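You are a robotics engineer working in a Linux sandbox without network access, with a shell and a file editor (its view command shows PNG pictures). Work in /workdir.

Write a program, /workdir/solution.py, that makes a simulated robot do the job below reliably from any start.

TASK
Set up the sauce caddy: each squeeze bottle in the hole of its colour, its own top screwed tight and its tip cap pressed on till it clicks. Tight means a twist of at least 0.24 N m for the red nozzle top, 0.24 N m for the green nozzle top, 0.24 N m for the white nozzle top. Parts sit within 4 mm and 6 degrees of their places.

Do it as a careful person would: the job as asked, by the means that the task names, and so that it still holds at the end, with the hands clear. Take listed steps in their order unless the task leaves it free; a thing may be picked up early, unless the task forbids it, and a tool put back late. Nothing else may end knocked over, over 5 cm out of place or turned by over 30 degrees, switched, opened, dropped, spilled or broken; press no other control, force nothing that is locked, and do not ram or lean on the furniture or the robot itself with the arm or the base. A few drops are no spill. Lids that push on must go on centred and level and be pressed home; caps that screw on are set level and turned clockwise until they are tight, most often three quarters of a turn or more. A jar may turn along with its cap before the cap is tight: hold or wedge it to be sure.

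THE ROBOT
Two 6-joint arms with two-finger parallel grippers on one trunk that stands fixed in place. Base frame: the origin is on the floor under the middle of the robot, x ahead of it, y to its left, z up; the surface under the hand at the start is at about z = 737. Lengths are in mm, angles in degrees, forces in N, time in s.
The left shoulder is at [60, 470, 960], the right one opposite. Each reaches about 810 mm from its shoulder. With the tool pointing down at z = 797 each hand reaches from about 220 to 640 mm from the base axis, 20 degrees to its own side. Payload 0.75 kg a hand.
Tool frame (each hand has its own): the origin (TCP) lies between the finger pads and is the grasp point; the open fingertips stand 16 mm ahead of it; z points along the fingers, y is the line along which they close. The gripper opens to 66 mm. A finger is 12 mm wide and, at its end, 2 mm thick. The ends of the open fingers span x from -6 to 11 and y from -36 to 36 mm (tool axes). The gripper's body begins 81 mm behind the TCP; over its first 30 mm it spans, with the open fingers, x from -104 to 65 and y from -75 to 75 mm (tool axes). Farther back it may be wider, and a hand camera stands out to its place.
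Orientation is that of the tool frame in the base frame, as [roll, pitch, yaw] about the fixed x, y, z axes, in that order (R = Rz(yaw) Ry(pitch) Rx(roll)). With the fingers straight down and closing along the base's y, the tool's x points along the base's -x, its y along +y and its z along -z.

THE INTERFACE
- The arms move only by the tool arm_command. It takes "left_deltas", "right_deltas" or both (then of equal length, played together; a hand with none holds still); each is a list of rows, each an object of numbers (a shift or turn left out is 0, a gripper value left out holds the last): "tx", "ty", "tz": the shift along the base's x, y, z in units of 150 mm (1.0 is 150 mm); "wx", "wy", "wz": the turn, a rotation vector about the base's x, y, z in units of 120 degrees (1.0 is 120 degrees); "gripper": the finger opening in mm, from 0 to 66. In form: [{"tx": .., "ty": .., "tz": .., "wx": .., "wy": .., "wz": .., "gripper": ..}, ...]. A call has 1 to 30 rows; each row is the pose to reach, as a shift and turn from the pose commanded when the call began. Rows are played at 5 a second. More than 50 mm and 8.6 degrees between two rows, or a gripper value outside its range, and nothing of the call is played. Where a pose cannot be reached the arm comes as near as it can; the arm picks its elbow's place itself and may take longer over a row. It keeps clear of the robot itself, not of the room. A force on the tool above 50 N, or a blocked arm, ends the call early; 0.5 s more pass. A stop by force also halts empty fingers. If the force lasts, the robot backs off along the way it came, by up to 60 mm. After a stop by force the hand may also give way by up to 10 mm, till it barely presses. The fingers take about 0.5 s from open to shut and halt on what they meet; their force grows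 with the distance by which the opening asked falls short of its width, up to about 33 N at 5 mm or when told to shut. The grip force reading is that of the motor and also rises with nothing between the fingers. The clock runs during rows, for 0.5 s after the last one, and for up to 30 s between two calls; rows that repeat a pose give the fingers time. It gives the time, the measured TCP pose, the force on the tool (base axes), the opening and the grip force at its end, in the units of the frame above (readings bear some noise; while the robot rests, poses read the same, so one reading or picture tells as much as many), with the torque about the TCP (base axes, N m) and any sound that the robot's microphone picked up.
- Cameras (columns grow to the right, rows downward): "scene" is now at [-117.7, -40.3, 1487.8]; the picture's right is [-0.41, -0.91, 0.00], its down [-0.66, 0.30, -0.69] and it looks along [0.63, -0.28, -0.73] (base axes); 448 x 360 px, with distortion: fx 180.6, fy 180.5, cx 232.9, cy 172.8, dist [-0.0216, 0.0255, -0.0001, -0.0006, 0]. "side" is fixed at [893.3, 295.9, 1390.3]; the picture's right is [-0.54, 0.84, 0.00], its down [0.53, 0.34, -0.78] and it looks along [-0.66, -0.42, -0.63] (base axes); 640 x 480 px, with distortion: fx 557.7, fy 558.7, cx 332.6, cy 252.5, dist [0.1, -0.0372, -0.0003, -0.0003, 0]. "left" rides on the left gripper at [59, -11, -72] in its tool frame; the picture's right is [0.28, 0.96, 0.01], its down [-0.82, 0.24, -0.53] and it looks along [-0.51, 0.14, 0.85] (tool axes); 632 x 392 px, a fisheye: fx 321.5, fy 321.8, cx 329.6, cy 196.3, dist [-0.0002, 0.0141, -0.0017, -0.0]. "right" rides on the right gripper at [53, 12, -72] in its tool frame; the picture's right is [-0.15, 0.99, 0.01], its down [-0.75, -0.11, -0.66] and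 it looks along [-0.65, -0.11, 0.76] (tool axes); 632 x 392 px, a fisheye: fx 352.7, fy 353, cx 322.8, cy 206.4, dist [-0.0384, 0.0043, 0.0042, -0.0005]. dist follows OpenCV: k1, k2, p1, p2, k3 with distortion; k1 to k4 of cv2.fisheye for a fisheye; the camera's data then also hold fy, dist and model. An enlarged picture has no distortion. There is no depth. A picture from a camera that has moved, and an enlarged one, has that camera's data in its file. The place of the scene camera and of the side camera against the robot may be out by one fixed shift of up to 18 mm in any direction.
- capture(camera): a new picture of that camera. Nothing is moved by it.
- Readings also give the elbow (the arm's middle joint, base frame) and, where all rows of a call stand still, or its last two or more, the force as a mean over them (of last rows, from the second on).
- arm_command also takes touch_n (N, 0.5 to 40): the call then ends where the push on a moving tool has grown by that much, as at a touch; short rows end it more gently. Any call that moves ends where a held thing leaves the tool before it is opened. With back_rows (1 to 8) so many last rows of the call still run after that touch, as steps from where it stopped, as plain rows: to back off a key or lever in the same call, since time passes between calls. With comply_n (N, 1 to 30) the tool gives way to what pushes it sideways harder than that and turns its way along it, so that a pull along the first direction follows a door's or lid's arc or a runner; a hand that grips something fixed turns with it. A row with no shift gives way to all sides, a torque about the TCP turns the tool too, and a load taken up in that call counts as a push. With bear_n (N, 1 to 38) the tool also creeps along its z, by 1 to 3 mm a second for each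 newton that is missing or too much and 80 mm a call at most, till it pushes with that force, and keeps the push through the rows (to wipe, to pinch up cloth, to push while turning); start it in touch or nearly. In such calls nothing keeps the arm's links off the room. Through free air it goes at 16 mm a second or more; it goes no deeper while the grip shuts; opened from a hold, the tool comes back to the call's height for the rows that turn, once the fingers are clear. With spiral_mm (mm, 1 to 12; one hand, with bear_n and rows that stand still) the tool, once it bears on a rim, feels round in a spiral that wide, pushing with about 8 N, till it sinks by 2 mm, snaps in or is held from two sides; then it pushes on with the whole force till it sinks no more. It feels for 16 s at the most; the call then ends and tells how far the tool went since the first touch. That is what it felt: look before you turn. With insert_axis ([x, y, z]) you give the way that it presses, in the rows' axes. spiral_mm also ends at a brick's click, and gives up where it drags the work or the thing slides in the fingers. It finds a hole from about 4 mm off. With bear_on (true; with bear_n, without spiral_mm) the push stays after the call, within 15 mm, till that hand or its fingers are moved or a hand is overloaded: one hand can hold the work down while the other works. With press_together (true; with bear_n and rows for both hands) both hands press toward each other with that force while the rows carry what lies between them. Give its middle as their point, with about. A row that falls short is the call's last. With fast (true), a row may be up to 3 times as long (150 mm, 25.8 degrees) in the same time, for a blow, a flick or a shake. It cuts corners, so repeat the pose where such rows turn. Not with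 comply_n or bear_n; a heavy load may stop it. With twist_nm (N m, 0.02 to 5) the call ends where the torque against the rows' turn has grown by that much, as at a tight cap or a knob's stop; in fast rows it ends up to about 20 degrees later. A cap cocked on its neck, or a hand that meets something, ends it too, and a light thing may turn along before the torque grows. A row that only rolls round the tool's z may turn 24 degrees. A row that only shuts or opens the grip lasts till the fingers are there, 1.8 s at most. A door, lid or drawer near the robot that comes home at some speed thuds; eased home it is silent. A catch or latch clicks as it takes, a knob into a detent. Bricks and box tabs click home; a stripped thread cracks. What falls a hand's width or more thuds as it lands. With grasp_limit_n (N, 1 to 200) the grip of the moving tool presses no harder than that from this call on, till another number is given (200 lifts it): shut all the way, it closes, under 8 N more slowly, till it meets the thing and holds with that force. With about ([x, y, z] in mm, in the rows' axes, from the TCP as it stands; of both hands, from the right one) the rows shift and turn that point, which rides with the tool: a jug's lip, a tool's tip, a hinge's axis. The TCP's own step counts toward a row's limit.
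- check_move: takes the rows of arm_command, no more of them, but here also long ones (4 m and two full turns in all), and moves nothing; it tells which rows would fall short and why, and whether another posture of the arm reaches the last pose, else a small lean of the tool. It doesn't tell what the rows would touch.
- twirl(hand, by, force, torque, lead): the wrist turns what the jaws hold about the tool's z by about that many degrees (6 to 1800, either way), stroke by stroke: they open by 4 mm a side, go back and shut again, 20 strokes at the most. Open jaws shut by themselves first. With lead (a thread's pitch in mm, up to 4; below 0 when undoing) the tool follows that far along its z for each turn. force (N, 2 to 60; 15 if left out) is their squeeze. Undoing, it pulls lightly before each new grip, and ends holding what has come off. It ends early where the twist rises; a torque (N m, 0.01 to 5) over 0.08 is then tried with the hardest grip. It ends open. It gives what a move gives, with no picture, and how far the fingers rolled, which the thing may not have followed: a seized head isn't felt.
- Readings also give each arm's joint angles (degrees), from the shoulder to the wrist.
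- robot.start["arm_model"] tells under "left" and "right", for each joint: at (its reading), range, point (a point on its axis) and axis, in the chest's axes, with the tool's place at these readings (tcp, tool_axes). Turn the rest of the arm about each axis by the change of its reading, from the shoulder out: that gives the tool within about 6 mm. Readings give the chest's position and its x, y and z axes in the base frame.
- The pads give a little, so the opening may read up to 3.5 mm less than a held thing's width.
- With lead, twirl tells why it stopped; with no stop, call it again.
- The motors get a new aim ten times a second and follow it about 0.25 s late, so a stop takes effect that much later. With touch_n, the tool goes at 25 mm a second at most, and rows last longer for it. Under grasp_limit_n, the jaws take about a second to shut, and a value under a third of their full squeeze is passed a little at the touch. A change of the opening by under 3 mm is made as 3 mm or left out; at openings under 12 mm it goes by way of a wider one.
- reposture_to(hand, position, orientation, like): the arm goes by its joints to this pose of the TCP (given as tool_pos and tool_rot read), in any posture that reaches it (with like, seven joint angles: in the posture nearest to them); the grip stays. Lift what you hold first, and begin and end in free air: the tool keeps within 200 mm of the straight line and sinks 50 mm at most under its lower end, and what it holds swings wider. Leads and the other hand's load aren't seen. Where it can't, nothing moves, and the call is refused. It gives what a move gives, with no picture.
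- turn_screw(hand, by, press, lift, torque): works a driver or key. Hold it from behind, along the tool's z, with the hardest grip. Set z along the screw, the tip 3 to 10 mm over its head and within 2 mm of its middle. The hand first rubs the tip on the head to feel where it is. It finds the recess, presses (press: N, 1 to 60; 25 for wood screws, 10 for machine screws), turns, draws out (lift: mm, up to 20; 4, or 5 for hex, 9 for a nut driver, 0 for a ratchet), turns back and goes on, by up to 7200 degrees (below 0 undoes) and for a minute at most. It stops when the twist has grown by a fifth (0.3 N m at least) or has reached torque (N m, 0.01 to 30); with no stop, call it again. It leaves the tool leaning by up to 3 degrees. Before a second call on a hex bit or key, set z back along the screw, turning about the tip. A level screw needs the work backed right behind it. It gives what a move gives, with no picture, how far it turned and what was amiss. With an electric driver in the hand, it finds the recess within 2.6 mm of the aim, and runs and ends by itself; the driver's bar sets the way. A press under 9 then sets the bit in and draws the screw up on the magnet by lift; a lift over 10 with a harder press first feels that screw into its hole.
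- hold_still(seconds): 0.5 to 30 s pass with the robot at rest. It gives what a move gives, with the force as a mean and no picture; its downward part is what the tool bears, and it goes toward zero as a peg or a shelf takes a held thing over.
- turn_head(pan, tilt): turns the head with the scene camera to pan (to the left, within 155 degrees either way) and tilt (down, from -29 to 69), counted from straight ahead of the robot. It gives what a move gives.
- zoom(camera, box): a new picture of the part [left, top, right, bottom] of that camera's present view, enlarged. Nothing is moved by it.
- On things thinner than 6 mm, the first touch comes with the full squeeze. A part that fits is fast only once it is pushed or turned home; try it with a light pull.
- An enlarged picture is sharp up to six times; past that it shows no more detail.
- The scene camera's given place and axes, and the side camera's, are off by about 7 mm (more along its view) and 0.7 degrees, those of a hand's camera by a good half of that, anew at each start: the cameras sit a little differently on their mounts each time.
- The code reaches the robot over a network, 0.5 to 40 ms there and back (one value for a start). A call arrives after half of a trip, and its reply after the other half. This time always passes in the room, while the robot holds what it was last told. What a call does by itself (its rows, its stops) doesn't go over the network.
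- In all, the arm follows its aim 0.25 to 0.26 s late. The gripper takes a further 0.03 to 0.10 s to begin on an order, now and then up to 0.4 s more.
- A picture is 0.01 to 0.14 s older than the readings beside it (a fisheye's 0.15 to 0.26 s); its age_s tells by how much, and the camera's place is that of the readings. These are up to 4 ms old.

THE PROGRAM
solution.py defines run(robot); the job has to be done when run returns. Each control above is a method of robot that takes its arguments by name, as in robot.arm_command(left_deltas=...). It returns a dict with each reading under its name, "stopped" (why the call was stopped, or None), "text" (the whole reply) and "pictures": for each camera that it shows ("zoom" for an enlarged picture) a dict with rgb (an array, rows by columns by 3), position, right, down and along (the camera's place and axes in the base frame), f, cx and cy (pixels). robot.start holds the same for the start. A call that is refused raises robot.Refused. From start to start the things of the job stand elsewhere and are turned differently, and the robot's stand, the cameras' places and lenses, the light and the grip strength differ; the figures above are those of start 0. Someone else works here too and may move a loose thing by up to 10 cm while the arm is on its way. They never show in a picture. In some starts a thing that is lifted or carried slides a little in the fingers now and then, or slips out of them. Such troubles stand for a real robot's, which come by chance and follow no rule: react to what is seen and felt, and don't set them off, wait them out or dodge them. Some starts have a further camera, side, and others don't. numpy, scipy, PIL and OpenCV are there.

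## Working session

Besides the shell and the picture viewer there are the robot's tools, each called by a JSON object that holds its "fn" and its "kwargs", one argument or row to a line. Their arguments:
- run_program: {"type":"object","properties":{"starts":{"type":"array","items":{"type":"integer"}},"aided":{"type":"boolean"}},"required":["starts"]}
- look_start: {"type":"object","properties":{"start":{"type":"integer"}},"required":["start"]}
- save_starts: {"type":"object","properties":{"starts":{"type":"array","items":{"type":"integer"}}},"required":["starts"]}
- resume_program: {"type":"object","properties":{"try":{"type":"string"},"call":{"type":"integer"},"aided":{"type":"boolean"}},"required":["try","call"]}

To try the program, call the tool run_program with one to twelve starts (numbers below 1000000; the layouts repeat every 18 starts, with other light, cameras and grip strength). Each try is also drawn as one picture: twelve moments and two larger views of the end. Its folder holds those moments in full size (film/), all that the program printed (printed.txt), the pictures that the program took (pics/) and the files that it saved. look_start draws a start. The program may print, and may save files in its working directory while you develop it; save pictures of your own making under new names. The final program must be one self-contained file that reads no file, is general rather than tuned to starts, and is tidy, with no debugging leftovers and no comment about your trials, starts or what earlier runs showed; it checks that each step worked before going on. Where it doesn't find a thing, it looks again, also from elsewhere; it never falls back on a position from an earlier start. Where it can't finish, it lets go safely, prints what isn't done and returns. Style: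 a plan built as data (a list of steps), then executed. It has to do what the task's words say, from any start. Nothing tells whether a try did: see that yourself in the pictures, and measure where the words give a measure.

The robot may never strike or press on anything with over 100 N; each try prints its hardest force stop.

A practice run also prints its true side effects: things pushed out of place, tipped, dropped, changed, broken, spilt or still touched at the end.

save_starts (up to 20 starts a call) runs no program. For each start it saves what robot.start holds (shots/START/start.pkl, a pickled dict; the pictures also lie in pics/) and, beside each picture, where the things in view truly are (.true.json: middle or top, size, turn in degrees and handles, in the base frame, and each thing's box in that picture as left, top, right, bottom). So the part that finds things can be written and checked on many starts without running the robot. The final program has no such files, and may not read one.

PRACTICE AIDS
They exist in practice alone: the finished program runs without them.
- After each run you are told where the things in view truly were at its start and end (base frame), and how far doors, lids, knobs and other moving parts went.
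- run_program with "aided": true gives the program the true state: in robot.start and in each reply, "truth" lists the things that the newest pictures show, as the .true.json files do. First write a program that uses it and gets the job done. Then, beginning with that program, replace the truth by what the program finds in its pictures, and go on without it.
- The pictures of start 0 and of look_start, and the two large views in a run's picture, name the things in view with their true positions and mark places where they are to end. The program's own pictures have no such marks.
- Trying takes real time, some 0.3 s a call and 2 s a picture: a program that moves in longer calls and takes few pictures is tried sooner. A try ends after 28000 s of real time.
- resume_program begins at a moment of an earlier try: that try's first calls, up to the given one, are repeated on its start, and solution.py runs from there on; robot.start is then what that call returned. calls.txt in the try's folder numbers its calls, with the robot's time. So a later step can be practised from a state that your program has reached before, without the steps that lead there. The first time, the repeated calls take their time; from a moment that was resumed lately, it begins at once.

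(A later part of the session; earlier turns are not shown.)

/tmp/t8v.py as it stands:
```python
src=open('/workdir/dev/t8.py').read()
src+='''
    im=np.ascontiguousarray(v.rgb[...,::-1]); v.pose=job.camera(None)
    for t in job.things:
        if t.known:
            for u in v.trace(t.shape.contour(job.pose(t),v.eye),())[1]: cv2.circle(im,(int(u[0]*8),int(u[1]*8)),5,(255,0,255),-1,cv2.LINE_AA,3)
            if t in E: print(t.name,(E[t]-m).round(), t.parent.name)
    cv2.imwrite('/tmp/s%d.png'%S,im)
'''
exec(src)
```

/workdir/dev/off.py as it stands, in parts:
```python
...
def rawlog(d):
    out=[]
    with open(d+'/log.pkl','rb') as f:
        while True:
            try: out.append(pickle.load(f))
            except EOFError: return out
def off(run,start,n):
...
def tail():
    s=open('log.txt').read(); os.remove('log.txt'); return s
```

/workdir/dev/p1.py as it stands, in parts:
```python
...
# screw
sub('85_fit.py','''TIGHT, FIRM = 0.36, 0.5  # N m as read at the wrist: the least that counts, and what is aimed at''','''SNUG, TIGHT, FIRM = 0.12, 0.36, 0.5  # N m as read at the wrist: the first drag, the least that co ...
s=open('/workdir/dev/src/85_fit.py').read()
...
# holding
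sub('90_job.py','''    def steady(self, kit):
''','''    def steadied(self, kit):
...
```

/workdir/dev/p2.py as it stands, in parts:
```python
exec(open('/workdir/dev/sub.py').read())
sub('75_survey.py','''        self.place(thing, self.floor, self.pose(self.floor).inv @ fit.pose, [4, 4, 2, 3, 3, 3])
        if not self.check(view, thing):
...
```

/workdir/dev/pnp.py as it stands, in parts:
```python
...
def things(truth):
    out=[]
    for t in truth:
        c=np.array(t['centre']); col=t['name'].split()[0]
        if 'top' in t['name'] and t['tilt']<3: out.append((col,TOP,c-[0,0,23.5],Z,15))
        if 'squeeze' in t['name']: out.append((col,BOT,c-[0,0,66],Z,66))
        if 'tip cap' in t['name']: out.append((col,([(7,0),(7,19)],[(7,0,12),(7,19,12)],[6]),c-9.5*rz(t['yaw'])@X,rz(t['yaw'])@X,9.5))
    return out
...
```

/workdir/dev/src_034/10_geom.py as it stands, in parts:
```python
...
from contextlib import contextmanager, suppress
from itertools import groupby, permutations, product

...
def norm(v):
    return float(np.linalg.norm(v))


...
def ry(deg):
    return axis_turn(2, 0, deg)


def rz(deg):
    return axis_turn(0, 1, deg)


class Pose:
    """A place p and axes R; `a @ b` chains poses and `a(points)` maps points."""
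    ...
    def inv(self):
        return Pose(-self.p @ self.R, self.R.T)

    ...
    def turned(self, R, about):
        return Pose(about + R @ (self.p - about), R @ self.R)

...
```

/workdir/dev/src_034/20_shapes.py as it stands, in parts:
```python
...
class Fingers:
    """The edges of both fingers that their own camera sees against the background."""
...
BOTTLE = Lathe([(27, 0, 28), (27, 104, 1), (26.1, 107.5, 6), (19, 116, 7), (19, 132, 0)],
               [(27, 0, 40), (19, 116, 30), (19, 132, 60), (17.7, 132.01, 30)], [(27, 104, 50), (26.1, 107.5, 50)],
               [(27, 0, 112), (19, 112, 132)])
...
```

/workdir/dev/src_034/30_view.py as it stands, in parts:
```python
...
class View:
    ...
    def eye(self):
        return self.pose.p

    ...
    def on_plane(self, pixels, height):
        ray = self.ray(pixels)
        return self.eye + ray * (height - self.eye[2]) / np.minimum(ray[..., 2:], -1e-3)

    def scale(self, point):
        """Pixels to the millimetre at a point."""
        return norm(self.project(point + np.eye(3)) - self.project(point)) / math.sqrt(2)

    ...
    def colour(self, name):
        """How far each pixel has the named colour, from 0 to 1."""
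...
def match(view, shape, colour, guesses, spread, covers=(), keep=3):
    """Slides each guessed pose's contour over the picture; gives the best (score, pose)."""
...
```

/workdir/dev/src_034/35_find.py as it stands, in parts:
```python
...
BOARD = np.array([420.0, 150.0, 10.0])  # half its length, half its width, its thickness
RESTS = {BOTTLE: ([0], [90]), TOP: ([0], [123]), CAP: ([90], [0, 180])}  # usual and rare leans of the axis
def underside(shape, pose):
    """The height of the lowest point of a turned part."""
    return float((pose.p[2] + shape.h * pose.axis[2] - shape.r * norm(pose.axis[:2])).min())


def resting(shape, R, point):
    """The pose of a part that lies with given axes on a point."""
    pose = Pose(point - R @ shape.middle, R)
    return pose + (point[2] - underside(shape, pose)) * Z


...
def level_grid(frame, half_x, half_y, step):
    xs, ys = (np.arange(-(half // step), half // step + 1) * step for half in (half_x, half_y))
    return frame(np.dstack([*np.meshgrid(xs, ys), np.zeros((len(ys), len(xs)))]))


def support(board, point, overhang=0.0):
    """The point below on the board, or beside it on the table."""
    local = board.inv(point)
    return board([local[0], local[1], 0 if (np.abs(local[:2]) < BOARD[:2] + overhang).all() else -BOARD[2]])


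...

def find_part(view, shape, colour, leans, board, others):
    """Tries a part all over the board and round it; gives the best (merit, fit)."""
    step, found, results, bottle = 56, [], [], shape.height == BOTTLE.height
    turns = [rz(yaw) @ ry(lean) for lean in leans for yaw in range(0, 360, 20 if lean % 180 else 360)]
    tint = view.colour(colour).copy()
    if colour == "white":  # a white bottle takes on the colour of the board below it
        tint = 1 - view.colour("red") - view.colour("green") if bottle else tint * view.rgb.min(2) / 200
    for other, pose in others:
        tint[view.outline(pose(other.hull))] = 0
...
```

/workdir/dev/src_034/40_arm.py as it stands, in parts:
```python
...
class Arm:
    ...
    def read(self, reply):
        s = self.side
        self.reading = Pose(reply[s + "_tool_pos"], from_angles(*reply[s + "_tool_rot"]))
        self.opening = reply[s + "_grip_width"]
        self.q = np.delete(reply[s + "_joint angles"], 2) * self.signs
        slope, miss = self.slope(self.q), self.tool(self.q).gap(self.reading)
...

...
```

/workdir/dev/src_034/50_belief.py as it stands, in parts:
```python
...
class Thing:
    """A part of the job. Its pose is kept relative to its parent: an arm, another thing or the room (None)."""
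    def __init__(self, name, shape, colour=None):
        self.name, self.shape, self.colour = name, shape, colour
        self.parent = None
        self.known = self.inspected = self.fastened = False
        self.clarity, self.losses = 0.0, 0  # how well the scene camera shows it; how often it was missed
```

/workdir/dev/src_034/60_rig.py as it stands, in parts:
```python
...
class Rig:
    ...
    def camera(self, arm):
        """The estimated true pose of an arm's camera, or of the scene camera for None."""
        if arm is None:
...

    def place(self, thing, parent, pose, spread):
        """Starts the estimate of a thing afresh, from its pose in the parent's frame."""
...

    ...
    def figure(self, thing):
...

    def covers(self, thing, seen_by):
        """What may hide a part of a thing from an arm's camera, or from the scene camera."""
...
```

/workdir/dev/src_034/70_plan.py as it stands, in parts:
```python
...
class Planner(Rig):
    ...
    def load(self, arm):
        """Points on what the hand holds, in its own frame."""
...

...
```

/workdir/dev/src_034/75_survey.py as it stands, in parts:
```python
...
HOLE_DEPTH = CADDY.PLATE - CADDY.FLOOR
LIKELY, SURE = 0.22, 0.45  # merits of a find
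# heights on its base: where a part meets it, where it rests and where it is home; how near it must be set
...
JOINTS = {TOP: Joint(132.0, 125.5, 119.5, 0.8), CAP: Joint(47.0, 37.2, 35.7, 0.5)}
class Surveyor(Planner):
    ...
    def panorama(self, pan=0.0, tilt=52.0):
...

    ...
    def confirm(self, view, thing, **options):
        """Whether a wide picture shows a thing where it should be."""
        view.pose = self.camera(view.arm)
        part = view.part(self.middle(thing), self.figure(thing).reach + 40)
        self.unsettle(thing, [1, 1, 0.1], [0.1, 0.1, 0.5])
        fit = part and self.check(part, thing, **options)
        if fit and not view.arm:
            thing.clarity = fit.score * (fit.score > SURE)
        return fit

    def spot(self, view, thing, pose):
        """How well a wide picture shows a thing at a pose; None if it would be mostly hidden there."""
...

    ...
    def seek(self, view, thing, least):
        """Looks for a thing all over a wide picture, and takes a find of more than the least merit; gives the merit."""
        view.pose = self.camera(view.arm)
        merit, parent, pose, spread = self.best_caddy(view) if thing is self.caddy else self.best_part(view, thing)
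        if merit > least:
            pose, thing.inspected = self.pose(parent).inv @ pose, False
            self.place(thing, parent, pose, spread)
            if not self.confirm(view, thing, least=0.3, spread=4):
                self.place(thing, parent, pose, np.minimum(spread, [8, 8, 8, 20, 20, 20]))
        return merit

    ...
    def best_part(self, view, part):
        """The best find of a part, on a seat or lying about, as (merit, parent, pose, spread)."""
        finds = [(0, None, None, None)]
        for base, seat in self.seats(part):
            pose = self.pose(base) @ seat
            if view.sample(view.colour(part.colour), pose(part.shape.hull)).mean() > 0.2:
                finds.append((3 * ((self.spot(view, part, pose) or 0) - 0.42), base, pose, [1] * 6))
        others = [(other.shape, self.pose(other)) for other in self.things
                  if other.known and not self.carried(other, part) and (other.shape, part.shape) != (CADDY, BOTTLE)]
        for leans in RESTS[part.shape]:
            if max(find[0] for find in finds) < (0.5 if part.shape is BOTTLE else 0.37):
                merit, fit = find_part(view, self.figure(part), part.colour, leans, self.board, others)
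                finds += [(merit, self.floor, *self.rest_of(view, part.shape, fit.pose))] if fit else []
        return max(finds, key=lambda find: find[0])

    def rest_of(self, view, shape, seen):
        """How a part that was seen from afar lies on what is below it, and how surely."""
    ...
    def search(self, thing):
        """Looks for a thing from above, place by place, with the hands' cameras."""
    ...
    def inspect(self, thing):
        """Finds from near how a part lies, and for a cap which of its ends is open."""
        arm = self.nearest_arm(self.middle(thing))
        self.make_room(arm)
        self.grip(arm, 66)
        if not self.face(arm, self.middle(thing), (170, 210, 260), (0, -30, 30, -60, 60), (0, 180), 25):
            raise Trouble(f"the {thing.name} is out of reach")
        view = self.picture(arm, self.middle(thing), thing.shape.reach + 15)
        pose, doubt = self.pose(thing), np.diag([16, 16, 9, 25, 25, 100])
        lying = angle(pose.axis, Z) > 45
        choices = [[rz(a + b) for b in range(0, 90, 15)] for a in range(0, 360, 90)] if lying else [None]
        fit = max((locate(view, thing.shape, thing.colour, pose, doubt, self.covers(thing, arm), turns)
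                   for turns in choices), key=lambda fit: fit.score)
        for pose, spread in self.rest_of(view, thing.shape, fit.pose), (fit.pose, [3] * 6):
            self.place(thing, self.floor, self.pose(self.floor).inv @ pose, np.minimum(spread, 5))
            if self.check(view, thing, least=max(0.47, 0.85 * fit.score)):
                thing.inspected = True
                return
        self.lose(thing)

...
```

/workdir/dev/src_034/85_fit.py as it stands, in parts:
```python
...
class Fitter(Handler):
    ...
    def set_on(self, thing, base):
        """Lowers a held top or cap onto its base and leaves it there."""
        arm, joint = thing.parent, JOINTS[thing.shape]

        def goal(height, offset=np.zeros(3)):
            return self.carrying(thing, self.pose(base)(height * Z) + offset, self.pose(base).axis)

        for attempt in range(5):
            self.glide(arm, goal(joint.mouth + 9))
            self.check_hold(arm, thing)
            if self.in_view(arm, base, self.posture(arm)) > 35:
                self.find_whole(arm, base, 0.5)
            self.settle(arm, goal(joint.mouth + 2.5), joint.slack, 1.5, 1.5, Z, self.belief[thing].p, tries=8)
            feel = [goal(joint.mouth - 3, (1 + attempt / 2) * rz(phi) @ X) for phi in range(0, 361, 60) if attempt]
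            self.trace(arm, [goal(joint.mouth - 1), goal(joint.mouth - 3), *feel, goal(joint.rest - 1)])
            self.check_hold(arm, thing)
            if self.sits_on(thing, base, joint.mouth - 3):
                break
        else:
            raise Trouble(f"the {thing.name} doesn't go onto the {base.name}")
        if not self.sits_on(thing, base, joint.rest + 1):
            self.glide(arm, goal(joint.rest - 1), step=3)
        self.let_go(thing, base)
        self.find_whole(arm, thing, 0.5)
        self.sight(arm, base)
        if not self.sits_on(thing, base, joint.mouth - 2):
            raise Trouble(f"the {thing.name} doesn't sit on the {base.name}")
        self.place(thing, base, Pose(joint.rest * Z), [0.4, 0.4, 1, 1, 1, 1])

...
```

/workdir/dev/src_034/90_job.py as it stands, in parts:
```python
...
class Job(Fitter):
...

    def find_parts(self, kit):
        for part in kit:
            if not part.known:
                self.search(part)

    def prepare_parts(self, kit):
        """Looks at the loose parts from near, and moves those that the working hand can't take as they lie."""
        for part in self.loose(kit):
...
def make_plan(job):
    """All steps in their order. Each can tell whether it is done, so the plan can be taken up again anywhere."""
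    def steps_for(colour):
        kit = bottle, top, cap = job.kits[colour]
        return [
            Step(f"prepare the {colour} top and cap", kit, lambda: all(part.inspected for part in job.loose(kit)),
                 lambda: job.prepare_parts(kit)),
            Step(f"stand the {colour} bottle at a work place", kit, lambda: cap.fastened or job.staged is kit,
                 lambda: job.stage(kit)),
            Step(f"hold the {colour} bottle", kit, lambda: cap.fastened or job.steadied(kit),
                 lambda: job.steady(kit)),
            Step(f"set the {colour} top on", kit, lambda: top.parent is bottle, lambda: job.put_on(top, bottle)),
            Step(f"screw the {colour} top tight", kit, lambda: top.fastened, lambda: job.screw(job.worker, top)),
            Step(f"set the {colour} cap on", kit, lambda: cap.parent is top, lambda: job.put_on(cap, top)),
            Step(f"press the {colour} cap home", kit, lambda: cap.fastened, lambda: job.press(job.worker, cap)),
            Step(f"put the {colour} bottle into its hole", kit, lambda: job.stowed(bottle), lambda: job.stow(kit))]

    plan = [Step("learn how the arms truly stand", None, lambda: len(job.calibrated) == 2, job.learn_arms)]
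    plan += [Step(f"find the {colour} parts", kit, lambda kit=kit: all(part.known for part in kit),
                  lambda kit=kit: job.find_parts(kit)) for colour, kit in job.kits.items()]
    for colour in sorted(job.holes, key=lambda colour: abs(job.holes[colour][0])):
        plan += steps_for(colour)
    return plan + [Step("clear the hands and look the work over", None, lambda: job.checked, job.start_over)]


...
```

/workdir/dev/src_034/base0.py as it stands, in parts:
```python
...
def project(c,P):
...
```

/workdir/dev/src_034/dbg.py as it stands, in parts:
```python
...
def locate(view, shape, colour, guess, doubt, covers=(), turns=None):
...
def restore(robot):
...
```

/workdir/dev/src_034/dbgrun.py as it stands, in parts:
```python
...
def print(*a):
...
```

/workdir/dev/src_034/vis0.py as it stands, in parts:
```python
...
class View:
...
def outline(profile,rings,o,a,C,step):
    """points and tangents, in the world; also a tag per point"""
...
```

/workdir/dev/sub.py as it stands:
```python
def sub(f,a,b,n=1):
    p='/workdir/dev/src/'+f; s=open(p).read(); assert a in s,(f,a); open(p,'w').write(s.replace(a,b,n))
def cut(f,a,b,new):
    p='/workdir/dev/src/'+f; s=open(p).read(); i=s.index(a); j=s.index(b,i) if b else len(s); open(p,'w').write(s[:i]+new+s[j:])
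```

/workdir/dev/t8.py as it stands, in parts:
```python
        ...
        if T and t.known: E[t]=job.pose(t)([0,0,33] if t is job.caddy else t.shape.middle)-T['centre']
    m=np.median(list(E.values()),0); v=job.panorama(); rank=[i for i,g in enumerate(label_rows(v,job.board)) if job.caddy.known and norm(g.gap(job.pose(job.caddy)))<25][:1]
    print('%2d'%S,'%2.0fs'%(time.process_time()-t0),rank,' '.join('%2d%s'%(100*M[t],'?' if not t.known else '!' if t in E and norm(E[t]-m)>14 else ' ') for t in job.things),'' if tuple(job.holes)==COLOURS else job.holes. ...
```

```bash
cd /workdir && cat dev/t4.py | head -20; cat > dev/t10.py <<'EOF'
"""t10.py RUN : attempts per set_on, and insert"""
import sys,glob,re
for d in sorted(glob.glob(f'/workdir/runs/{int(sys.argv[1]):03d}_start*'),key=lambda d:int(d.split('start')[-1])):
    out=[]
    for blk in re.split(r'\n== ',open(d+'/log.txt').read()):
        h=blk.split('\n')[0]; m=re.search(r'(set|put|press|screw) the (\w+) (\w+)',h)
        if m and 'trouble' not in h: out.append('%s%s%s:%d'%(m[1][:2],m[2][0].upper(),m[3][0],blk.count({'pr':'push ->','sc':'stroke ->'}.get(m[1][:2],'trace short'))))
    print(d.split('start')[-1],' '.join(out))
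EOF
python3 dev/t10.py 32; python3 dev/t10.py 34; python3 - <<'EOF'
import pickle,numpy as np
np.set_printoptions(precision=1,suppress=True)
f=open('/workdir/runs/034_start7/log.pkl','rb')
for i in range(330):
    n,kw,r=pickle.load(f)
    T={t['name']:t for t in r.get('truth') or []}
    if i>184 and 'green nozzle top' in T and 'green squeeze bottle' in T:
        d=np.subtract(T['green nozzle top']['centre'],T['green squeeze bottle']['centre'])
        if abs(d[0])<20 and abs(d[1])<20: print(i,n,d,T['green nozzle top'].get('tilt'),T['green squeeze bottle'].get('tilt'), T['green squeeze bottle']['centre'], r.get('right_force'))
EOF
```

```text
"""t4.py RUN START 'name part' [mm]: when a thing truly moved"""
import sys; exec(open('/workdir/dev/util.py').read())
L=load(sys.argv[1],sys.argv[2],False); last=None; th=float(sys.argv[4]) if len(sys.argv)>4 else 3
d=glob.glob(f'/workdir/runs/{int(sys.argv[1]):03d}_start{sys.argv[2]}')[0]; off=len(open(d+'/calls.txt').readlines())-(len(L)-1); j=0
for i,(n,kw,r) in enumerate(L):
    for t in r.get('truth') or []:
        if sys.argv[3] in t['name'] and 'centre' in t:
            if last is None or norm(np.subtract(t['centre'],last))>th: print('#%d-%d'%(j+off,i+off),n,[k for k in kw if 'deltas' in k],t['centre'],t['yaw'],t.get('tilt')); last=t['centre']
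            j=i
1 seGt:0 seGt:2 scGt:4 seGc:1 prGc:1 puGb:1 seRt:2 scRt:4 seRc:1 prRc:1 puRb:1 seWt:3 scWt:4 seWc:1 prWc:1 puWb:1 puWb:0 puWb:0 puWb:0 puWb:0
3 seGt:2 scGt:4 seGc:2 prGc:1 puGb:1 seRt:2 scRt:4 seRc:0 seRc:2 prRc:1 puRb:1 seWt:3 scWt:4 seWc:1 prWc:1 puWb:2
4 seGt:2 scGt:4 seGc:1 prGc:1 puGb:1 seRt:1 scRt:4 seRc:1 prRc:1 puRb:1 seWt:1 scWt:4 seWc:1 prWc:1 puWb:1
6 seGt:3 scGt:4 seGc:1 prGc:1 puGb:1 seRt:5 scRt:4 seRc:1 prRc:1 puRb:1 seWt:2 scWt:4 seWc:2 prWc:1 puWb:4 puWb:0 puWb:1 puWb:1
8 seGt:2 scGt:4 seGc:1 prGc:1 puGb:1 seRt:1 scRt:4 seRc:1 prRc:1 puRb:1 seWt:1 scWt:4 seWc:1 prWc:1 puWb:1
9 seGt:1 scGt:4 seGc:1 seGc:1 prGc:1 puGb:1 seRt:2 scRt:4 seRc:1 prRc:1 puRb:1 seWt:2 scWt:4 seWc:1 prWc:1 puWb:1
12 seGt:1 scGt:4 seGc:1 prGc:1 puGb:1 seRt:4 scRt:4 seRc:1 prRc:1 puRb:0 puRb:1 seWt:1 scWt:4 seWc:1 prWc:1 puWb:1
14 seGt:1 scGt:4 seGc:1 prGc:1 puGb:1 seRt:4 scRt:4 seRc:1 prRc:1 puRb:1 seWt:3 scWt:4 seWc:1 prWc:1 puWb:1
16 seGt:0
17 seGt:1 scGt:4 seGc:1 prGc:1 puGb:2 seRt:1 scRt:4 seRc:1 prRc:1 puRb:1 seWt:4 scWt:4 seWc:2 prWc:1 puWb:1
0 seGt:1 scGt:4 seGc:1 prGc:1 puGb:1 seRt:1 scRt:4 seRc:1 prRc:1 puRb:1 seWt:1 scWt:4 seWc:1 prWc:1 puWb:1
2 seGt:1 scGt:4 seGc:1 prGc:1 puGb:1 seRt:1 scRt:4 seRc:1 prRc:1 puRb:1 seWt:2 scWt:4 seWc:1 prWc:1 puWb:1
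5 seGt:2 scGt:4 seGc:1 prGc:1 puGb:1 seRt:1 scRt:4 seRc:1 prRc:1 puRb:1 seWt:4 scWt:4 seWc:1 prWc:1 puWb:1
6 seGt:1 scGt:4 seGc:1 prGc:1 puGb:1 seRt:2 scRt:4 seRc:1 prRc:1 puRb:2 seWt:1 scWt:4 seWc:1 prWc:1 puWb:1
7 seGt:5 seGt:2 scGt:4 seGc:1 prGc:1 puGb:1 seRt:2 scRt:4 seRc:1 prRc:1 puRb:1 seWt:1 scWt:4 seWc:1 prWc:1 puWb:1
13 seGt:1 scGt:4 seGc:1 prGc:1 puGb:1 seRt:1 scRt:4 seRc:2 prRc:1 puRb:1 seWt:1 scWt:4 seWc:1 prWc:1 puWb:1
15 seGt:3 scGt:4 seGc:1 prGc:1 puGb:1 seRt:3 scRt:4 seRc:1 prRc:1 puRb:1 seWt:2 scWt:4 seWc:1 prWc:1 puWb:1
16 seGt:1 scGt:4 seGc:1 prGc:1 puGb:1 seRt:2 scRt:4 seRc:2 prRc:1 puRb:4
185 zoom [ -2.   1. 114.] 0 0 [313.0, -34.0, 816.0] None
186 arm_command [-2.  1. 95.] 1 0 [313.0, -34.0, 816.0] [-1.1, -0.4, 3.7]
187 zoom [-2.  1. 95.] 1 0 [313.0, -34.0, 816.0] None
188 zoom [-2.  1. 95.] 1 0 [313.0, -34.0, 816.0] None
189 arm_command [ 1.  1. 90.] 1 0 [313.0, -34.0, 816.0] [1.7, 3.8, 3.1]
190 arm_command [ 1.  1. 89.] 1 0 [313.0, -34.0, 816.0] [-4.6, -8.5, 1.0]
191 arm_command [ 0.  2. 89.] 1 0 [313.0, -34.0, 816.0] [-5.0, -8.7, 2.4]
192 arm_command [ 0.  2. 89.] 1 0 [313.0, -34.0, 816.0] [1.5, 2.2, 6.1]
193 arm_command [ 0.  2. 89.] 1 0 [313.0, -34.0, 816.0] [-2.1, -4.4, -0.1]
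194 arm_command [ 1.  3. 89.] 2 0 [313.0, -34.0, 816.0] [3.9, 7.5, 16.0]
195 zoom [ 1.  3. 89.] 2 0 [313.0, -34.0, 816.0] None
196 arm_command [-1.  0. 92.] 1 0 [313.0, -34.0, 815.0] [8.5, 14.4, 1.1]
197 zoom [-1.  0. 92.] 1 0 [313.0, -34.0, 815.0] None
198 zoom [-1.  0. 92.] 1 0 [313.0, -34.0, 815.0] None
199 arm_command [ 2.  0. 92.] 2 0 [313.0, -34.0, 815.0] [8.4, 15.3, -0.2]
200 arm_command [ 3.  0. 92.] 1 0 [313.0, -34.0, 815.0] [4.5, 6.1, -2.7]
201 arm_command [ 2.  0. 92.] 1 0 [313.0, -34.0, 815.0] [9.5, 14.0, 0.5]
202 arm_command [ 1.  0. 91.] 2 0 [313.0, -34.0, 816.0] [3.9, 5.6, -3.2]
203 arm_command [ 0.  0. 91.] 2 0 [313.0, -34.0, 816.0] [1.2, 0.9, -2.3]
204 arm_command [ 1.  1. 91.] 2 0 [313.0, -34.0, 816.0] [-2.6, -2.5, -4.5]
205 arm_command [ 2.  2. 91.] 2 0 [313.0, -34.0, 816.0] [3.1, 4.2, -1.4]
206 arm_command [ 3.  1. 90.] 1 0 [313.0, -34.0, 815.0] [-1.0, -4.0, 13.9]
207 zoom [ 3.  1. 90.] 1 0 [313.0, -34.0, 815.0] None
208 arm_command [ 1.  0. 92.] 2 0 [313.0, -34.0, 815.0] [-3.6, -4.5, -5.0]
209 zoom [ 1.  0. 92.] 2 0 [313.0, -34.0, 815.0] None
210 zoom [ 1.  0. 92.] 2 0 [313.0, -34.0, 815.0] None
211 arm_command [ 2.  1. 93.] 1 0 [313.0, -34.0, 815.0] [-0.7, 0.0, -3.4]
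212 arm_command [ 1.  2. 93.] 1 0 [313.0, -34.0, 815.0] [0.0, -0.1, -2.9]
213 arm_command [ 1.  3. 94.] 1 0 [313.0, -34.0, 815.0] [3.1, 4.0, -1.8]
214 arm_command [-1.  1. 90.] 1 0 [313.0, -34.0, 815.0] [7.7, 13.7, 2.3]
215 arm_command [ 0.  1. 90.] 1 0 [313.0, -34.0, 815.0] [3.2, 6.8, 0.3]
216 arm_command [ 1.  3. 89.] 1 0 [313.0, -34.0, 816.0] [6.1, 8.9, 1.0]
217 arm_command [ 0.  2. 89.] 1 0 [313.0, -34.0, 816.0] [3.4, 3.8, -2.1]
218 arm_command [ 1.  3. 89.] 1 0 [313.0, -33.0, 816.0] [3.7, 3.4, 22.3]
219 zoom [ 1.  3. 89.] 1 0 [313.0, -33.0, 816.0] None
220 arm_command [ 0.  1. 89.] 1 0 [312.0, -34.0, 816.0] [9.0, 15.8, 2.1]
221 zoom [ 0.  1. 89.] 1 0 [312.0, -34.0, 816.0] None
222 zoom [ 0.  1. 89.] 1 0 [312.0, -34.0, 816.0] None
223 arm_command [ 0.  0. 89.] 2 0 [312.0, -34.0, 816.0] [1.7, 3.5, -0.5]
224 arm_command [ 3.  0. 90.] 1 0 [312.0, -34.0, 816.0] [2.4, 4.7, -0.7]
225 arm_command [ 3.  2. 90.] 2 0 [312.0, -34.0, 816.0] [5.9, 11.4, 1.4]
226 arm_command [ 3.  2. 90.] 2 0 [312.0, -34.0, 816.0] [2.7, 5.4, -1.2]
227 arm_command [ 3.  1. 89.] 2 0 [312.0, -34.0, 816.0] [7.7, 13.9, 1.3]
228 arm_command [ 3.  0. 90.] 2 0 [312.0, -34.0, 815.0] [1.9, 3.5, -2.7]
229 arm_command [ 3. -1. 89.] 2 0 [312.0, -34.0, 816.0] [5.3, 8.1, -2.4]
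230 arm_command [ 1. -1. 89.] 2 0 [312.0, -34.0, 816.0] [3.4, 6.5, -3.7]
231 arm_command [ 1.  0. 91.] 2 0 [310.0, -35.0, 816.0] [-2.3, -2.5, -6.3]
232 arm_command [ 4.  2. 93.] 1 0 [310.0, -35.0, 816.0] [-1.4, -2.7, -4.4]
233 arm_command [ 4.  2. 89.] 1 0 [311.0, -34.0, 816.0] [-5.3, -9.6, 13.2]
234 zoom [ 4.  2. 90.] 1 0 [311.0, -34.0, 815.0] None
235 arm_command [ 1.  1. 90.] 2 0 [311.0, -34.0, 815.0] [7.6, 12.8, -1.4]
236 zoom [ 1.  1. 90.] 2 0 [311.0, -34.0, 815.0] None
237 zoom [ 1.  1. 90.] 2 0 [311.0, -34.0, 815.0] None
238 arm_command [ 1.  0. 88.] 1 0 [311.0, -35.0, 816.0] [6.0, 11.1, -2.4]
239 arm_command [ 2.  0. 93.] 2 0 [310.0, -35.0, 816.0] [0.9, 2.5, -3.5]
240 arm_command [ 3.  1. 90.] 2 0 [311.0, -34.0, 816.0] [-0.7, -0.4, 7.1]
241 arm_command [ 3.  1. 90.] 2 0 [311.0, -34.0, 816.0] [-6.2, -9.5, 2.4]
242 arm_command [ 2.  0. 89.] 2 0 [311.0, -34.0, 816.0] [-6.6, -9.4, 2.5]
243 arm_command [ 2.  1. 90.] 2 0 [311.0, -34.0, 815.0] [6.8, 9.4, 8.7]
244 zoom [ 2.  1. 90.] 2 0 [311.0, -34.0, 815.0] None
245 zoom [ 2.  1. 89.] 2 0 [311.0, -34.0, 815.0] None
246 arm_command [  1.  -1. 108.] 2 0 [311.0, -34.0, 815.0] [-0.7, -1.2, -5.9]
316 arm_command [ -2.   0. 113.] 1 0 [311.0, -34.0, 816.0] [-8.9, -11.7, -1.3]
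317 zoom [ -2.   0. 113.] 1 0 [311.0, -34.0, 816.0] None
318 zoom [ -2.   0. 113.] 1 0 [311.0, -34.0, 816.0] None
319 zoom [ -2.   0. 113.] 1 0 [311.0, -34.0, 816.0] None
320 zoom [ -2.   0. 113.] 1 0 [311.0, -34.0, 816.0] None
321 arm_command [-1.  2. 98.] 1 0 [311.0, -34.0, 816.0] [1.7, 1.7, 3.7]
322 zoom [-1.  2. 98.] 1 0 [311.0, -34.0, 816.0] None
323 arm_command [ 0.  0. 90.] 1 0 [311.0, -34.0, 816.0] [-1.3, -0.8, 2.4]
324 arm_command [-1.  1. 89.] 1 0 [311.0, -34.0, 816.0] [-2.1, -0.3, 2.4]
325 arm_command [-1.  1. 91.] 1 0 [311.0, -34.0, 816.0] [0.5, 2.3, -5.7]
326 arm_command [ 0.  2. 89.] 1 0 [311.0, -34.0, 816.0] [7.2, 3.7, 17.7]
327 zoom [ 0.  2. 89.] 1 0 [311.0, -34.0, 816.0] None
328 arm_command [-1.  0. 93.] 1 0 [311.0, -34.0, 816.0] [-0.8, -3.3, -5.5]
329 zoom [-1.  0. 93.] 1 0 [311.0, -34.0, 816.0] None
```

```bash
cd /workdir && cat > /tmp/h.py <<'EOF'
exec(open('/workdir/dev/off.py').read())
L=rawlog('/workdir/runs/034_start16'); ims=[]
for n in (945,949,956,960):
    p=list(L[n][2]['pictures'].values())[0]; ims.append(cv2.imdecode(p['rgb'],1))
cv2.imwrite('/tmp/m.png',np.vstack([np.hstack(ims[:2]),np.hstack(ims[2:])]))
EOF
python3 /tmp/h.py
```

```text
(no output)
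```

View /tmp/m.png

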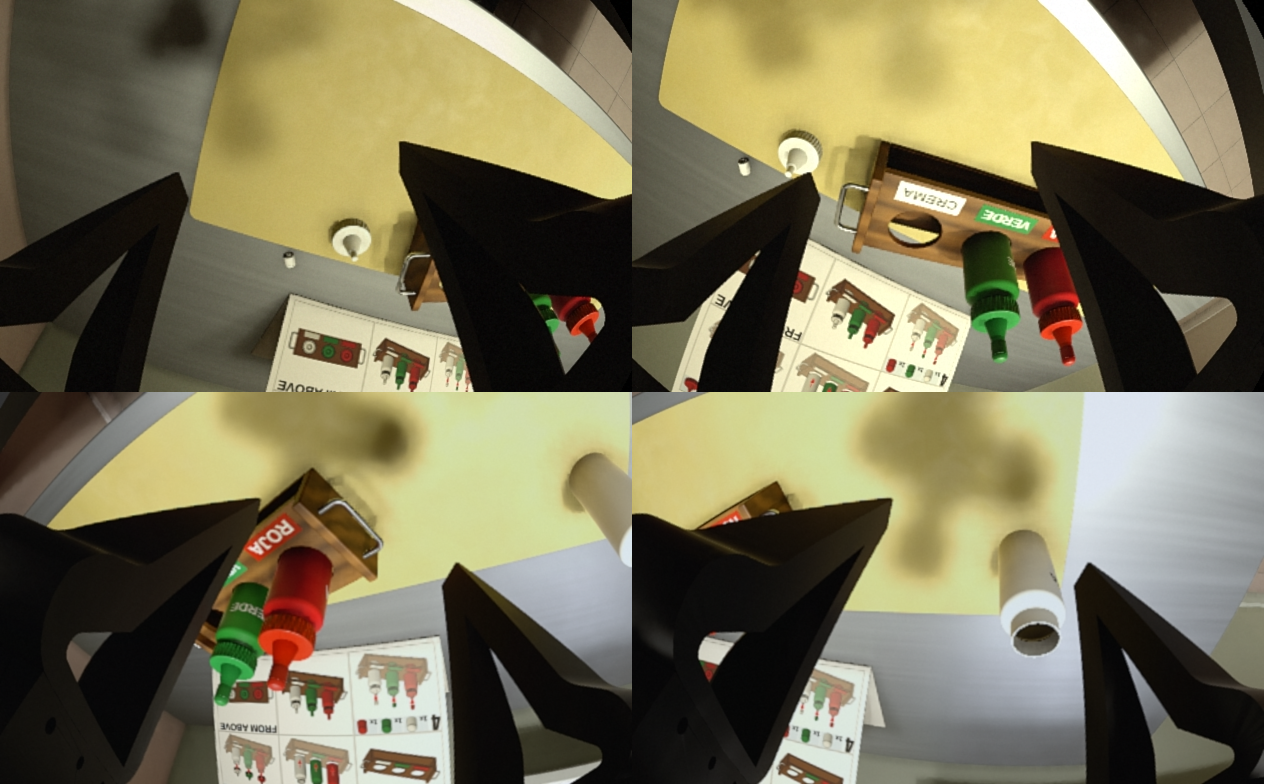

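```bash
cd /workdir && cat > /tmp/e.py <<'EOF'
exec(open('/workdir/dev/sub.py').read())
f='35_find.py'
cut(f,'def find_part(view',None,'''def tint_of(view, shape, colour, board):
    """How far each pixel looks as if it were on a part."""
    if colour != "white":
        return view.colour(colour)
    if shape.height == BOTTLE.height:  # a white bottle takes on the colour of the board below it
        return 1 - view.colour("red") - view.colour("green")
    pale = view.rgb.min(2)
    size = int(shape.size * view.focal[0] / (view.eye[2] - board.p[2]))
    rise = pale - np.float32(cv2.medianBlur(pale, 2 * min(size, 100) + 1))
    return view.colour("white") * np.clip(rise / 50, 0, 1)


def find_part(view, shape, colour, leans, board, others):
    """Tries a part all over the board and round it; gives the best (merit, fit)."""
    step, found, results = 56, [], []
    turns = [rz(yaw) @ ry(lean) for lean in leans for yaw in range(0, 360, 20 if lean % 180 else 360)]
    view.cache["tint"] = tint_of(view, shape, colour, board)
    view.cache["own tint"] = view.cache["tint"].copy()
    for other, pose in others:
        view.cache["own tint"][view.outline(pose(other.hull))] = 0

    def likeliness(part, pose):
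        inside = part.outline(pose(shape.hull))
        size = 2 * int(0.6 * shape.radius * part.scale(pose.p)) + 3
        outside = (cv2.dilate(np.uint8(inside), np.ones((size, size))) > 0) & ~inside
        if not inside.any() or not outside.any():
            return 0.0
        own = part.cache["own tint"][inside].mean() + 1e-3
        contrast = 1 if shape.height == BOTTLE.height else max(0, 1 - part.cache["tint"][outside].mean() / own)
        beyond = max(0, board.inv(pose(shape.middle))[1] - BOARD[1] - 30)
        return min(1, 1.5 * own) * contrast / (1 + (beyond / 30) ** 2)

    for cell in level_grid(board, BOARD[0] + 90, BOARD[1] + 75, step).reshape(-1, 3):
        guesses = [resting(shape, R, support(board, cell)) for R in turns]
        part = view.part(guesses[0](shape.middle), shape.size / 2 + 0.7 * step)
        if part and part.cache["own tint"].max() > 0.3 and (not view.arm or norm(cell - view.eye) < 500):
            found += [(score * likeliness(part, pose), pose)
                      for score, pose in match(part, shape, colour, guesses, 0.6 * step, others, keep=6)]
    for _, pose in sorted(found, key=lambda item: -item[0]):
        middle, rise = view.project(pose(shape.middle)), pose(shape.middle)[2] - underside(shape, pose)
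        foot = support(board, view.on_plane(middle, board.p[2] + rise))
        pose = resting(shape, pose.R, support(board, view.on_plane(middle, foot[2] + rise)))
        part = view.part(pose(shape.middle), shape.size / 2 + 20)
        if len(results) < 6 and part and all(norm(pose.p - fit.pose.p) > 8 for _, fit in results):
            fit = locate(part, shape, colour, pose, np.diag([9, 9, 9, 16, 16, 36]), others)
            results.append((fit.score * likeliness(part, fit.pose), fit))
    return max(results, key=lambda item: item[0], default=(0, None))
''')
EOF
python3 /tmp/e.py; dev/build.sh dbg; cat > dev/t11.py <<'EOF'
"""t11.py RUN START CK 'thing' n...: seek in hand pictures n of a run, from checkpoint CK"""
exec(open('/workdir/dev/off.py').read())
run,start,ck=map(int,sys.argv[1:4]); d=glob.glob(f'/workdir/runs/{run:03d}_start{start}')[0]; L=rawlog(d); exec(open(d+f'/ck_{ck}.txt').read())
def dec(r): return dict(r,pictures={k:dict(p,rgb=cv2.imdecode(p['rgb'],1)[...,::-1].copy()) for k,p in r.get('pictures',{}).items()})
class R: Refused=KeyError; start=dec(L[0][2])
ims=[]
for n in map(int,sys.argv[5:]):
    job,=restore(R()); JOB[:]=[job]; r=dec(L[n][2]); job.robot.last_truth={t['name']:t for t in r.get('truth') or []}
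    for a in job.arms: a.read(r['state'])
    arm=job.left if L[n][1]['camera']=='left' else job.right; v=View(list(r['pictures'].values())[0],job.camera(arm),arm)
    t=[t for t in job.things if t.name==sys.argv[4]][0]; t.known=False; job.seek(v,t,0.01); print(n,tail())
    im=np.ascontiguousarray(v.rgb[...,::-1]); im[v.cache['own tint']>.5]=(255,128,0)
    if t.known: cv2.circle(im,tuple(v.project(job.middle(t)).astype(int).tolist()),20,(255,0,255),2)
    ims.append(im)
ims+=[0*ims[0]]*(len(ims)%2); cv2.imwrite('/tmp/m.png',np.vstack([np.hstack(ims[i:i+2]) for i in range(0,len(ims),2)]))
EOF
python3 dev/t11.py 34 16 941 'white cap' 945 949 956 960
```

```text
2448 solution.py
945     v184 #941 right white cap ok 0.54 n122 s0.7 moved [ 1.9  0.6 -2.3 -2.8 -1.  -1.3] d429 0.2s
  #941 t0 seek -> white cap 0.48 ('face of the board', array([ 633., -196.,  747.]), 'err [ 8.7 -1.   4.3] tilt 90/90.0')

949     v184 #941 right white cap ok 0.54 n104 s1.6 moved [ 3.1 -0.4 -3.  -5.   4.8  1.9] d415 0.2s
  #941 t0 seek -> white cap 0.45 ('face of the board', array([ 626., -196.,  747.]), 'err [ 2.2 -0.9  4.2] tilt 90/89.9')

956     v184 #941 left white cap ok 0.43 n104 s0.5 moved [ 0.3 -0.2 -0.3  5.1  1.4  1.5] d421 0.2s
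  #941 t0 seek -> white cap 0.21 ('face of the board', array([571., 136., 756.]), 'err [-53.  331.2  13.3] tilt 90/92.7')

960     v184 #941 left white cap FAIL 0.05 n17 s-1.0 moved [ 4.4 -1.8  2.9  0.1  0.  -0.7] d419 0.1s
  #941 t0 seek -> white cap 0.23 ('face of the board', array([554., 521., 746.]), 'err [-70.  716.1   2.9] tilt 90/90.0')
```

```bash
cd /workdir && cat > /tmp/e.py <<'EOF'
exec(open('/workdir/dev/sub.py').read())
f='35_find.py'
sub(f,'def find_part(view, shape, colour, leans, board, others):','def find_part(view, shape, colour, leans, board, others, fingers):')
sub(f,'match(part, shape, colour, guesses, 0.6 * step, others, keep=6)','match(part, shape, colour, guesses, 0.6 * step, others + fingers, keep=6)')
sub(f,'np.diag([9, 9, 9, 16, 16, 36]), others)','np.diag([9, 9, 9, 16, 16, 36]), others + fingers)')
sub(f,'''def tint_of(''','''def find_near(view, shape, colour, middle, leans, covers):
    """The best fit of a part whose middle is roughly known, however it is turned."""
    fits = []
    for lean in leans:
        guess = Pose(middle - ry(lean) @ shape.middle, ry(lean))
        for turns in rz(np.arange(0, 360, 15).reshape(4, -1)) if lean % 180 else [None]:
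            fits.append(locate(view, shape, colour, guess, np.diag([16, 16, 9, 25, 25, 100]), covers, turns))
    return max(fits, key=lambda fit: fit.score)


def tint_of(''')
f='75_survey.py'
sub(f,'''        for leans in RESTS[part.shape]:
            if max(find[0] for find in finds) < (0.5 if part.shape is BOTTLE else 0.37):
                merit, fit = find_part(view, self.figure(part), part.colour, leans, self.board, others)
                finds += [(merit, self.floor, *self.rest_of(view, part.shape, fit.pose))] if fit else []
''','''        fingers = [(Fingers(arm.opening), self.pose(arm)) for arm in self.arms if arm is view.arm]
        for leans, weight in zip(RESTS[part.shape], (1, 0.85)):
            if max(find[0] for find in finds) < (0.5 if part.shape is BOTTLE else 0.37):
                merit, fit = find_part(view, self.figure(part), part.colour, leans, self.board, others, fingers)
                finds += [(weight * merit, self.floor, *self.rest_of(view, part.shape, fit.pose))] if fit else []
''')
cut(f,'''        pose, doubt = self.pose(thing), np.diag([16, 16, 9, 25, 25, 100])''','''        for pose, spread in self.rest_of(view, thing.shape, fit.pose)''','''        usual, rare = (find_near(view, thing.shape, thing.colour, self.middle(thing), leans, self.covers(thing, arm))
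                       for leans in RESTS[thing.shape])
        fit = rare if rare.score > usual.score + 0.05 else usual
''')
sub(f,'''            thing.clarity = fit.score * (fit.score > SURE)
''','''            score = min(fit.score, self.spot(view, thing, self.pose(thing)) or 1)
            thing.clarity = score * (score > SURE)
''')
sub(f,'''        if fit and not view.arm:
''','''        if fit and not view.arm:
            view.pose = self.camera(None)
''')
sub(f,'''            pose, thing.inspected = self.pose(parent).inv @ pose, False
''','''            pose, thing.inspected = self.pose(parent).inv @ pose, False
            thing.doubtful = merit < FAIR and parent is self.floor and thing.shape in JOINTS
''')
sub(f,'''                thing.inspected = True
                return
''','''                thing.inspected, thing.doubtful = True, False
                return
''')
sub(f,'LIKELY, SURE = 0.22, 0.45','LIKELY, FAIR, SURE = 0.22, 0.37, 0.45')
sub(f,'(0.5 if part.shape is BOTTLE else 0.37)','(0.5 if part.shape is BOTTLE else FAIR)')
sub('50_belief.py','self.known = self.inspected = self.fastened = False','self.known = self.doubtful = self.inspected = self.fastened = False')
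f='90_job.py'
sub(f,'''                self.search(part)
''','''                self.search(part)
            if part.doubtful:
                self.inspect(part)
''')
sub(f,'''    def find_parts(self, kit):''','''    def found(self, kit):
        return all(part.known and not part.doubtful for part in kit)

    def find_parts(self, kit):''')
sub(f,'''lambda kit=kit: all(part.known for part in kit),
                  lambda kit=kit: job.find_parts(kit)) for colour, kit in job.kits.items()]''','''partial(job.found, kit), partial(job.find_parts, kit))
             for colour, kit in job.kits.items()]''')
sub('10_geom.py','from itertools','from functools import partial\nfrom itertools')
sub('85_fit.py','''        for attempt in range(5):''','''        for attempt in range(7):''')
sub('85_fit.py','''(1 + attempt / 2) * rz(phi)''','''(1 + attempt % 4 / 2) * rz(phi)''')
EOF
python3 /tmp/e.py; dev/build.sh dbg; export OMP_NUM_THREADS=1; (python3 dev/t8.py 0 > /tmp/a.txt 2>&1 & python3 dev/t8.py 1 > /tmp/b.txt 2>&1; wait); sort -n /tmp/a.txt /tmp/b.txt
```

```text
2466 solution.py
 0 29s [1] 83  69  32  67  75  74  67  58  66  58  
 1 25s [1] 84  74  75  63  73  75  65  57  79  57  
 2 24s [1] 80  71  71  61  74  73  65  65  56  43  
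 3 24s [1] 81  73  58  67  79  77  69  61  65  59  
 4 26s [1] 82  58  52  54  69  70  61  73  65  48  
 5 26s [1] 78  76  64  65  74  81  59  66  62  54  
 6 26s [1] 79  67  67  60  75   4? 61  66  79  60  
 7 39s [1] 77  73  47  46  67  71  24  61  65  46  
 8 24s [1] 84  65  79  66  72  80  60  74  75  47  
 9 24s [0] 77  77  76  61  67  67  51  57  53  45  
10 24s [1] 80  75  66  64  73  80  65  59  61  49! 
11 29s [1] 81  69  38  63  75  78  66  69  78  53  
12 24s [1] 82  72  69  60  74  74  61  65  77  44  
13 25s [5] 77  73  52  63  74  73  65  62  60  57  
14 26s [0] 80  57  75  61  78  77  63  79  72  63  
15 25s [1] 84  67  75  64  72  76  63  76  79  57  
16 30s [1] 84  68  47  62  77  80  52  57  80  50  
17 25s [1] 81  77  56  62  71  70  56  70  76  62  
20 26s [1] 84  67  70  65  77  73  66  64  55  46  
22 31s [1] 83  50  49  57  70  71  61  63  61  56  
23 25s [1] 78  75  68  61  74  77  63  70  62  55  
24 26s [1] 83  65  67  63  77   5? 59  61  63  64  
26 25s [1] 79  68  50  60  69  79  55  70  74  46  
27 26s [0] 78  79  70  66  69  72  58  64  62  47  
30 26s [3] 79  69  66  58  68  75  61  51  57  49  
31 26s [1] 82  73  70  67  76  75  67  72  64  60  
32 25s [0] 77  69  64  56  73  74  64  74  76  61  
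33 25s [1] 83  73  79  60  70  77  63  73  79  47  
34 25s [1] 80  72  71  62  77  74  65  54  77  50  
35 25s [1] 85  78  77  62  78  78  70  71  77  58  
```

```bash
cd /workdir && export OMP_NUM_THREADS=1; (S=10 python3 /tmp/t8v.py 0 | tail -1 & S=7 python3 /tmp/t8v.py 0 | tail -4; wait); python3 -c "
import cv2,numpy as np
a=[cv2.imread('/tmp/s%d.png'%s)[60:540,150:1350] for s in (10,7)]; cv2.imwrite('/tmp/m.png',np.vstack(a))"
```

```text
white cap [244. -81. -10.] face of the board
white top [ 8.  2. -8.] face of the board
red cap [ 1. -0.  2.] face of the board
green cap [-1. -1.  2.] face of the board
white cap [0. 0. 2.] face of the board
```

View /tmp/m.png

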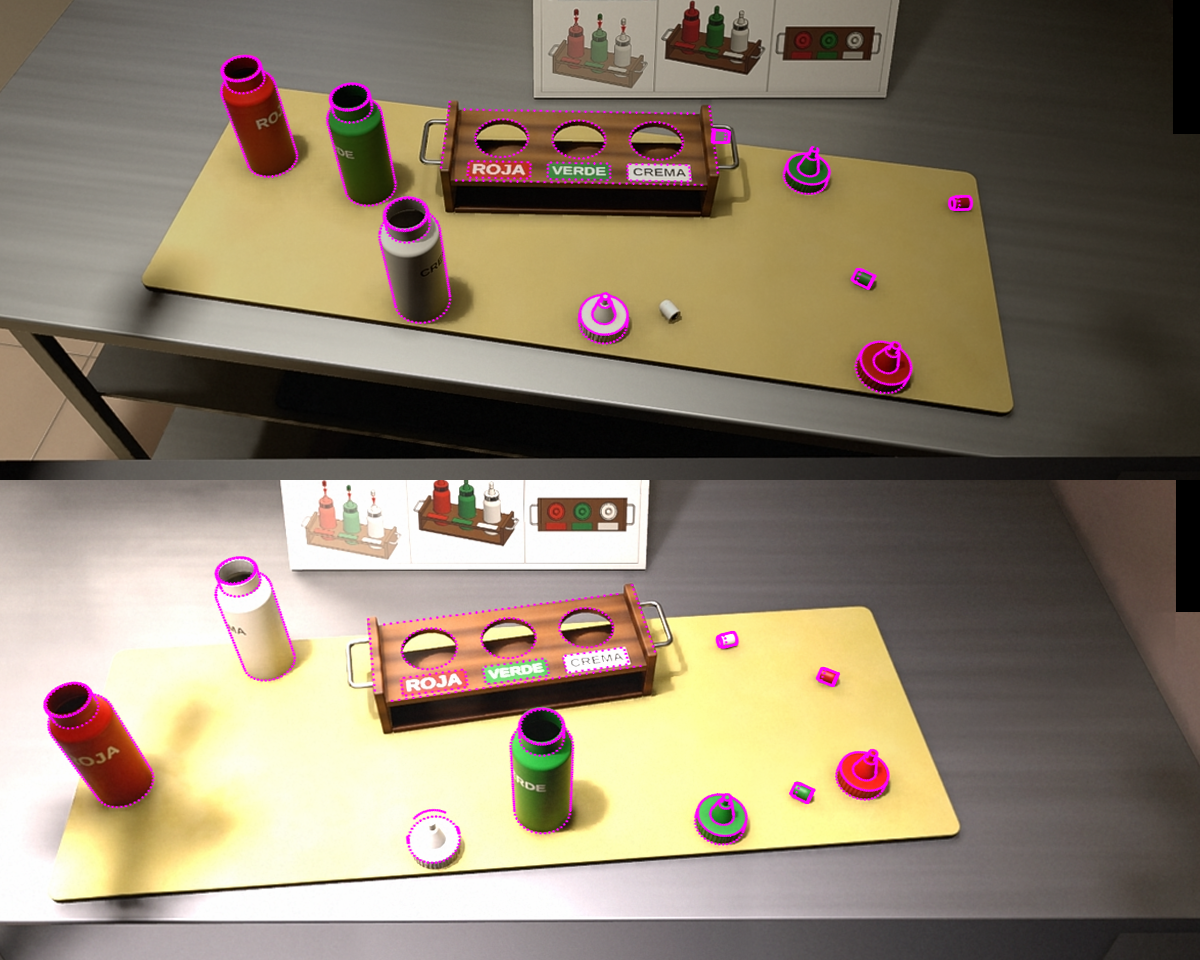

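```bash
cd /workdir && cat > /tmp/e.py <<'EOF'
exec(open('/workdir/dev/sub.py').read())
f='35_find.py'
sub(f,'''    return view.colour("white") * np.clip(rise / 50, 0, 1)
''','''    bright = np.minimum(pale / (np.percentile(view.rgb[..., 1], 80) + 1), 1)
    return view.colour("white") * np.clip(rise / 50, 0, bright ** 2)
''')
EOF
python3 /tmp/e.py; dev/build.sh dbg; python3 dev/t11.py 34 16 941 'white cap' 945 949 956 960 | grep seek | cut -c1-60
cat > dev/t12.py <<'EOF'
"""t12.py K [cast]: merit of the true white top/cap against the best false one"""
src=open('/workdir/dev/t8.py').read(); src=src[:src.index("    m=np.median")]
src+='''    m=np.median(list(E.values()),0); v=job.panorama(); v.pose=job.camera(None); line='%2d'%S
    for t in job.kits['white'][1:]:
        ghost=Thing('g',t.shape,'red'); job.things.append(ghost); job.place(ghost,job.floor,job.belief[t],[1]*6) if t.known else 0
        line+='  %2d%s/%2d'%(100*M[t],'?' if not t.known else '!' if t in E and norm(E[t]-m)>14 else ' ',100*job.best_part(v,t)[0]); job.things.pop()
    print(line,flush=True)
'''
exec(src)
EOF
export OMP_NUM_THREADS=1; (python3 dev/t12.py 0 > /tmp/a.txt 2>&1 & python3 dev/t12.py 1 > /tmp/b.txt 2>&1; wait); sort -n /tmp/a.txt /tmp/b.txt | paste - - -
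```

```text
2467 solution.py
  #941 t0 seek -> white cap 0.45 ('face of the board', array
  #941 t0 seek -> white cap 0.40 ('face of the board', array
  #941 t0 seek -> white cap 0.10 ('face of the board', array
  #941 t0 seek -> white cap 0.05 ('face of the board', array
Still running in the background as job /tmp/bash_jobs.1000/edc8b45cb000 (pid 5406).
```

```bash
tail -10 /tmp/bash_jobs.1000/edc8b45cb000/stdout
```

```text
 0  67 /12  58 /31	 1  64 /15  57 /22	 2  55 /22  39 /13
 3  69 /13  54 /20	 4  56 /15  49 /30	 5  59 /13  49 /32
 6  59 /16  61 /23	 7  24 /17  43 /20	 8  60 /13  42 /15
 9  51 /19  46 /35	10  65 /16  47 /34	11  65 /11  41!/40
12  52 /14  29 /26	13  65 /15  58 /36	14  64 /13  63 /28
15  62 /13  56 /25	16  47 /15  45 /21	17  57 /11  56 /26
20  66 /22  47 /19	22  52 /13  57 /30	23  63 /14  50 /28
24  53 /13  64 /24	26  56 /13  33 /26	27  58 /18  39!/38
30  62 /15  44 /25	31  67 /17  59 /39	32  64 /13  61 /25
33  61 /11  44 /29	34  65 /16  50 /14	35  60 /15  55 /36
```

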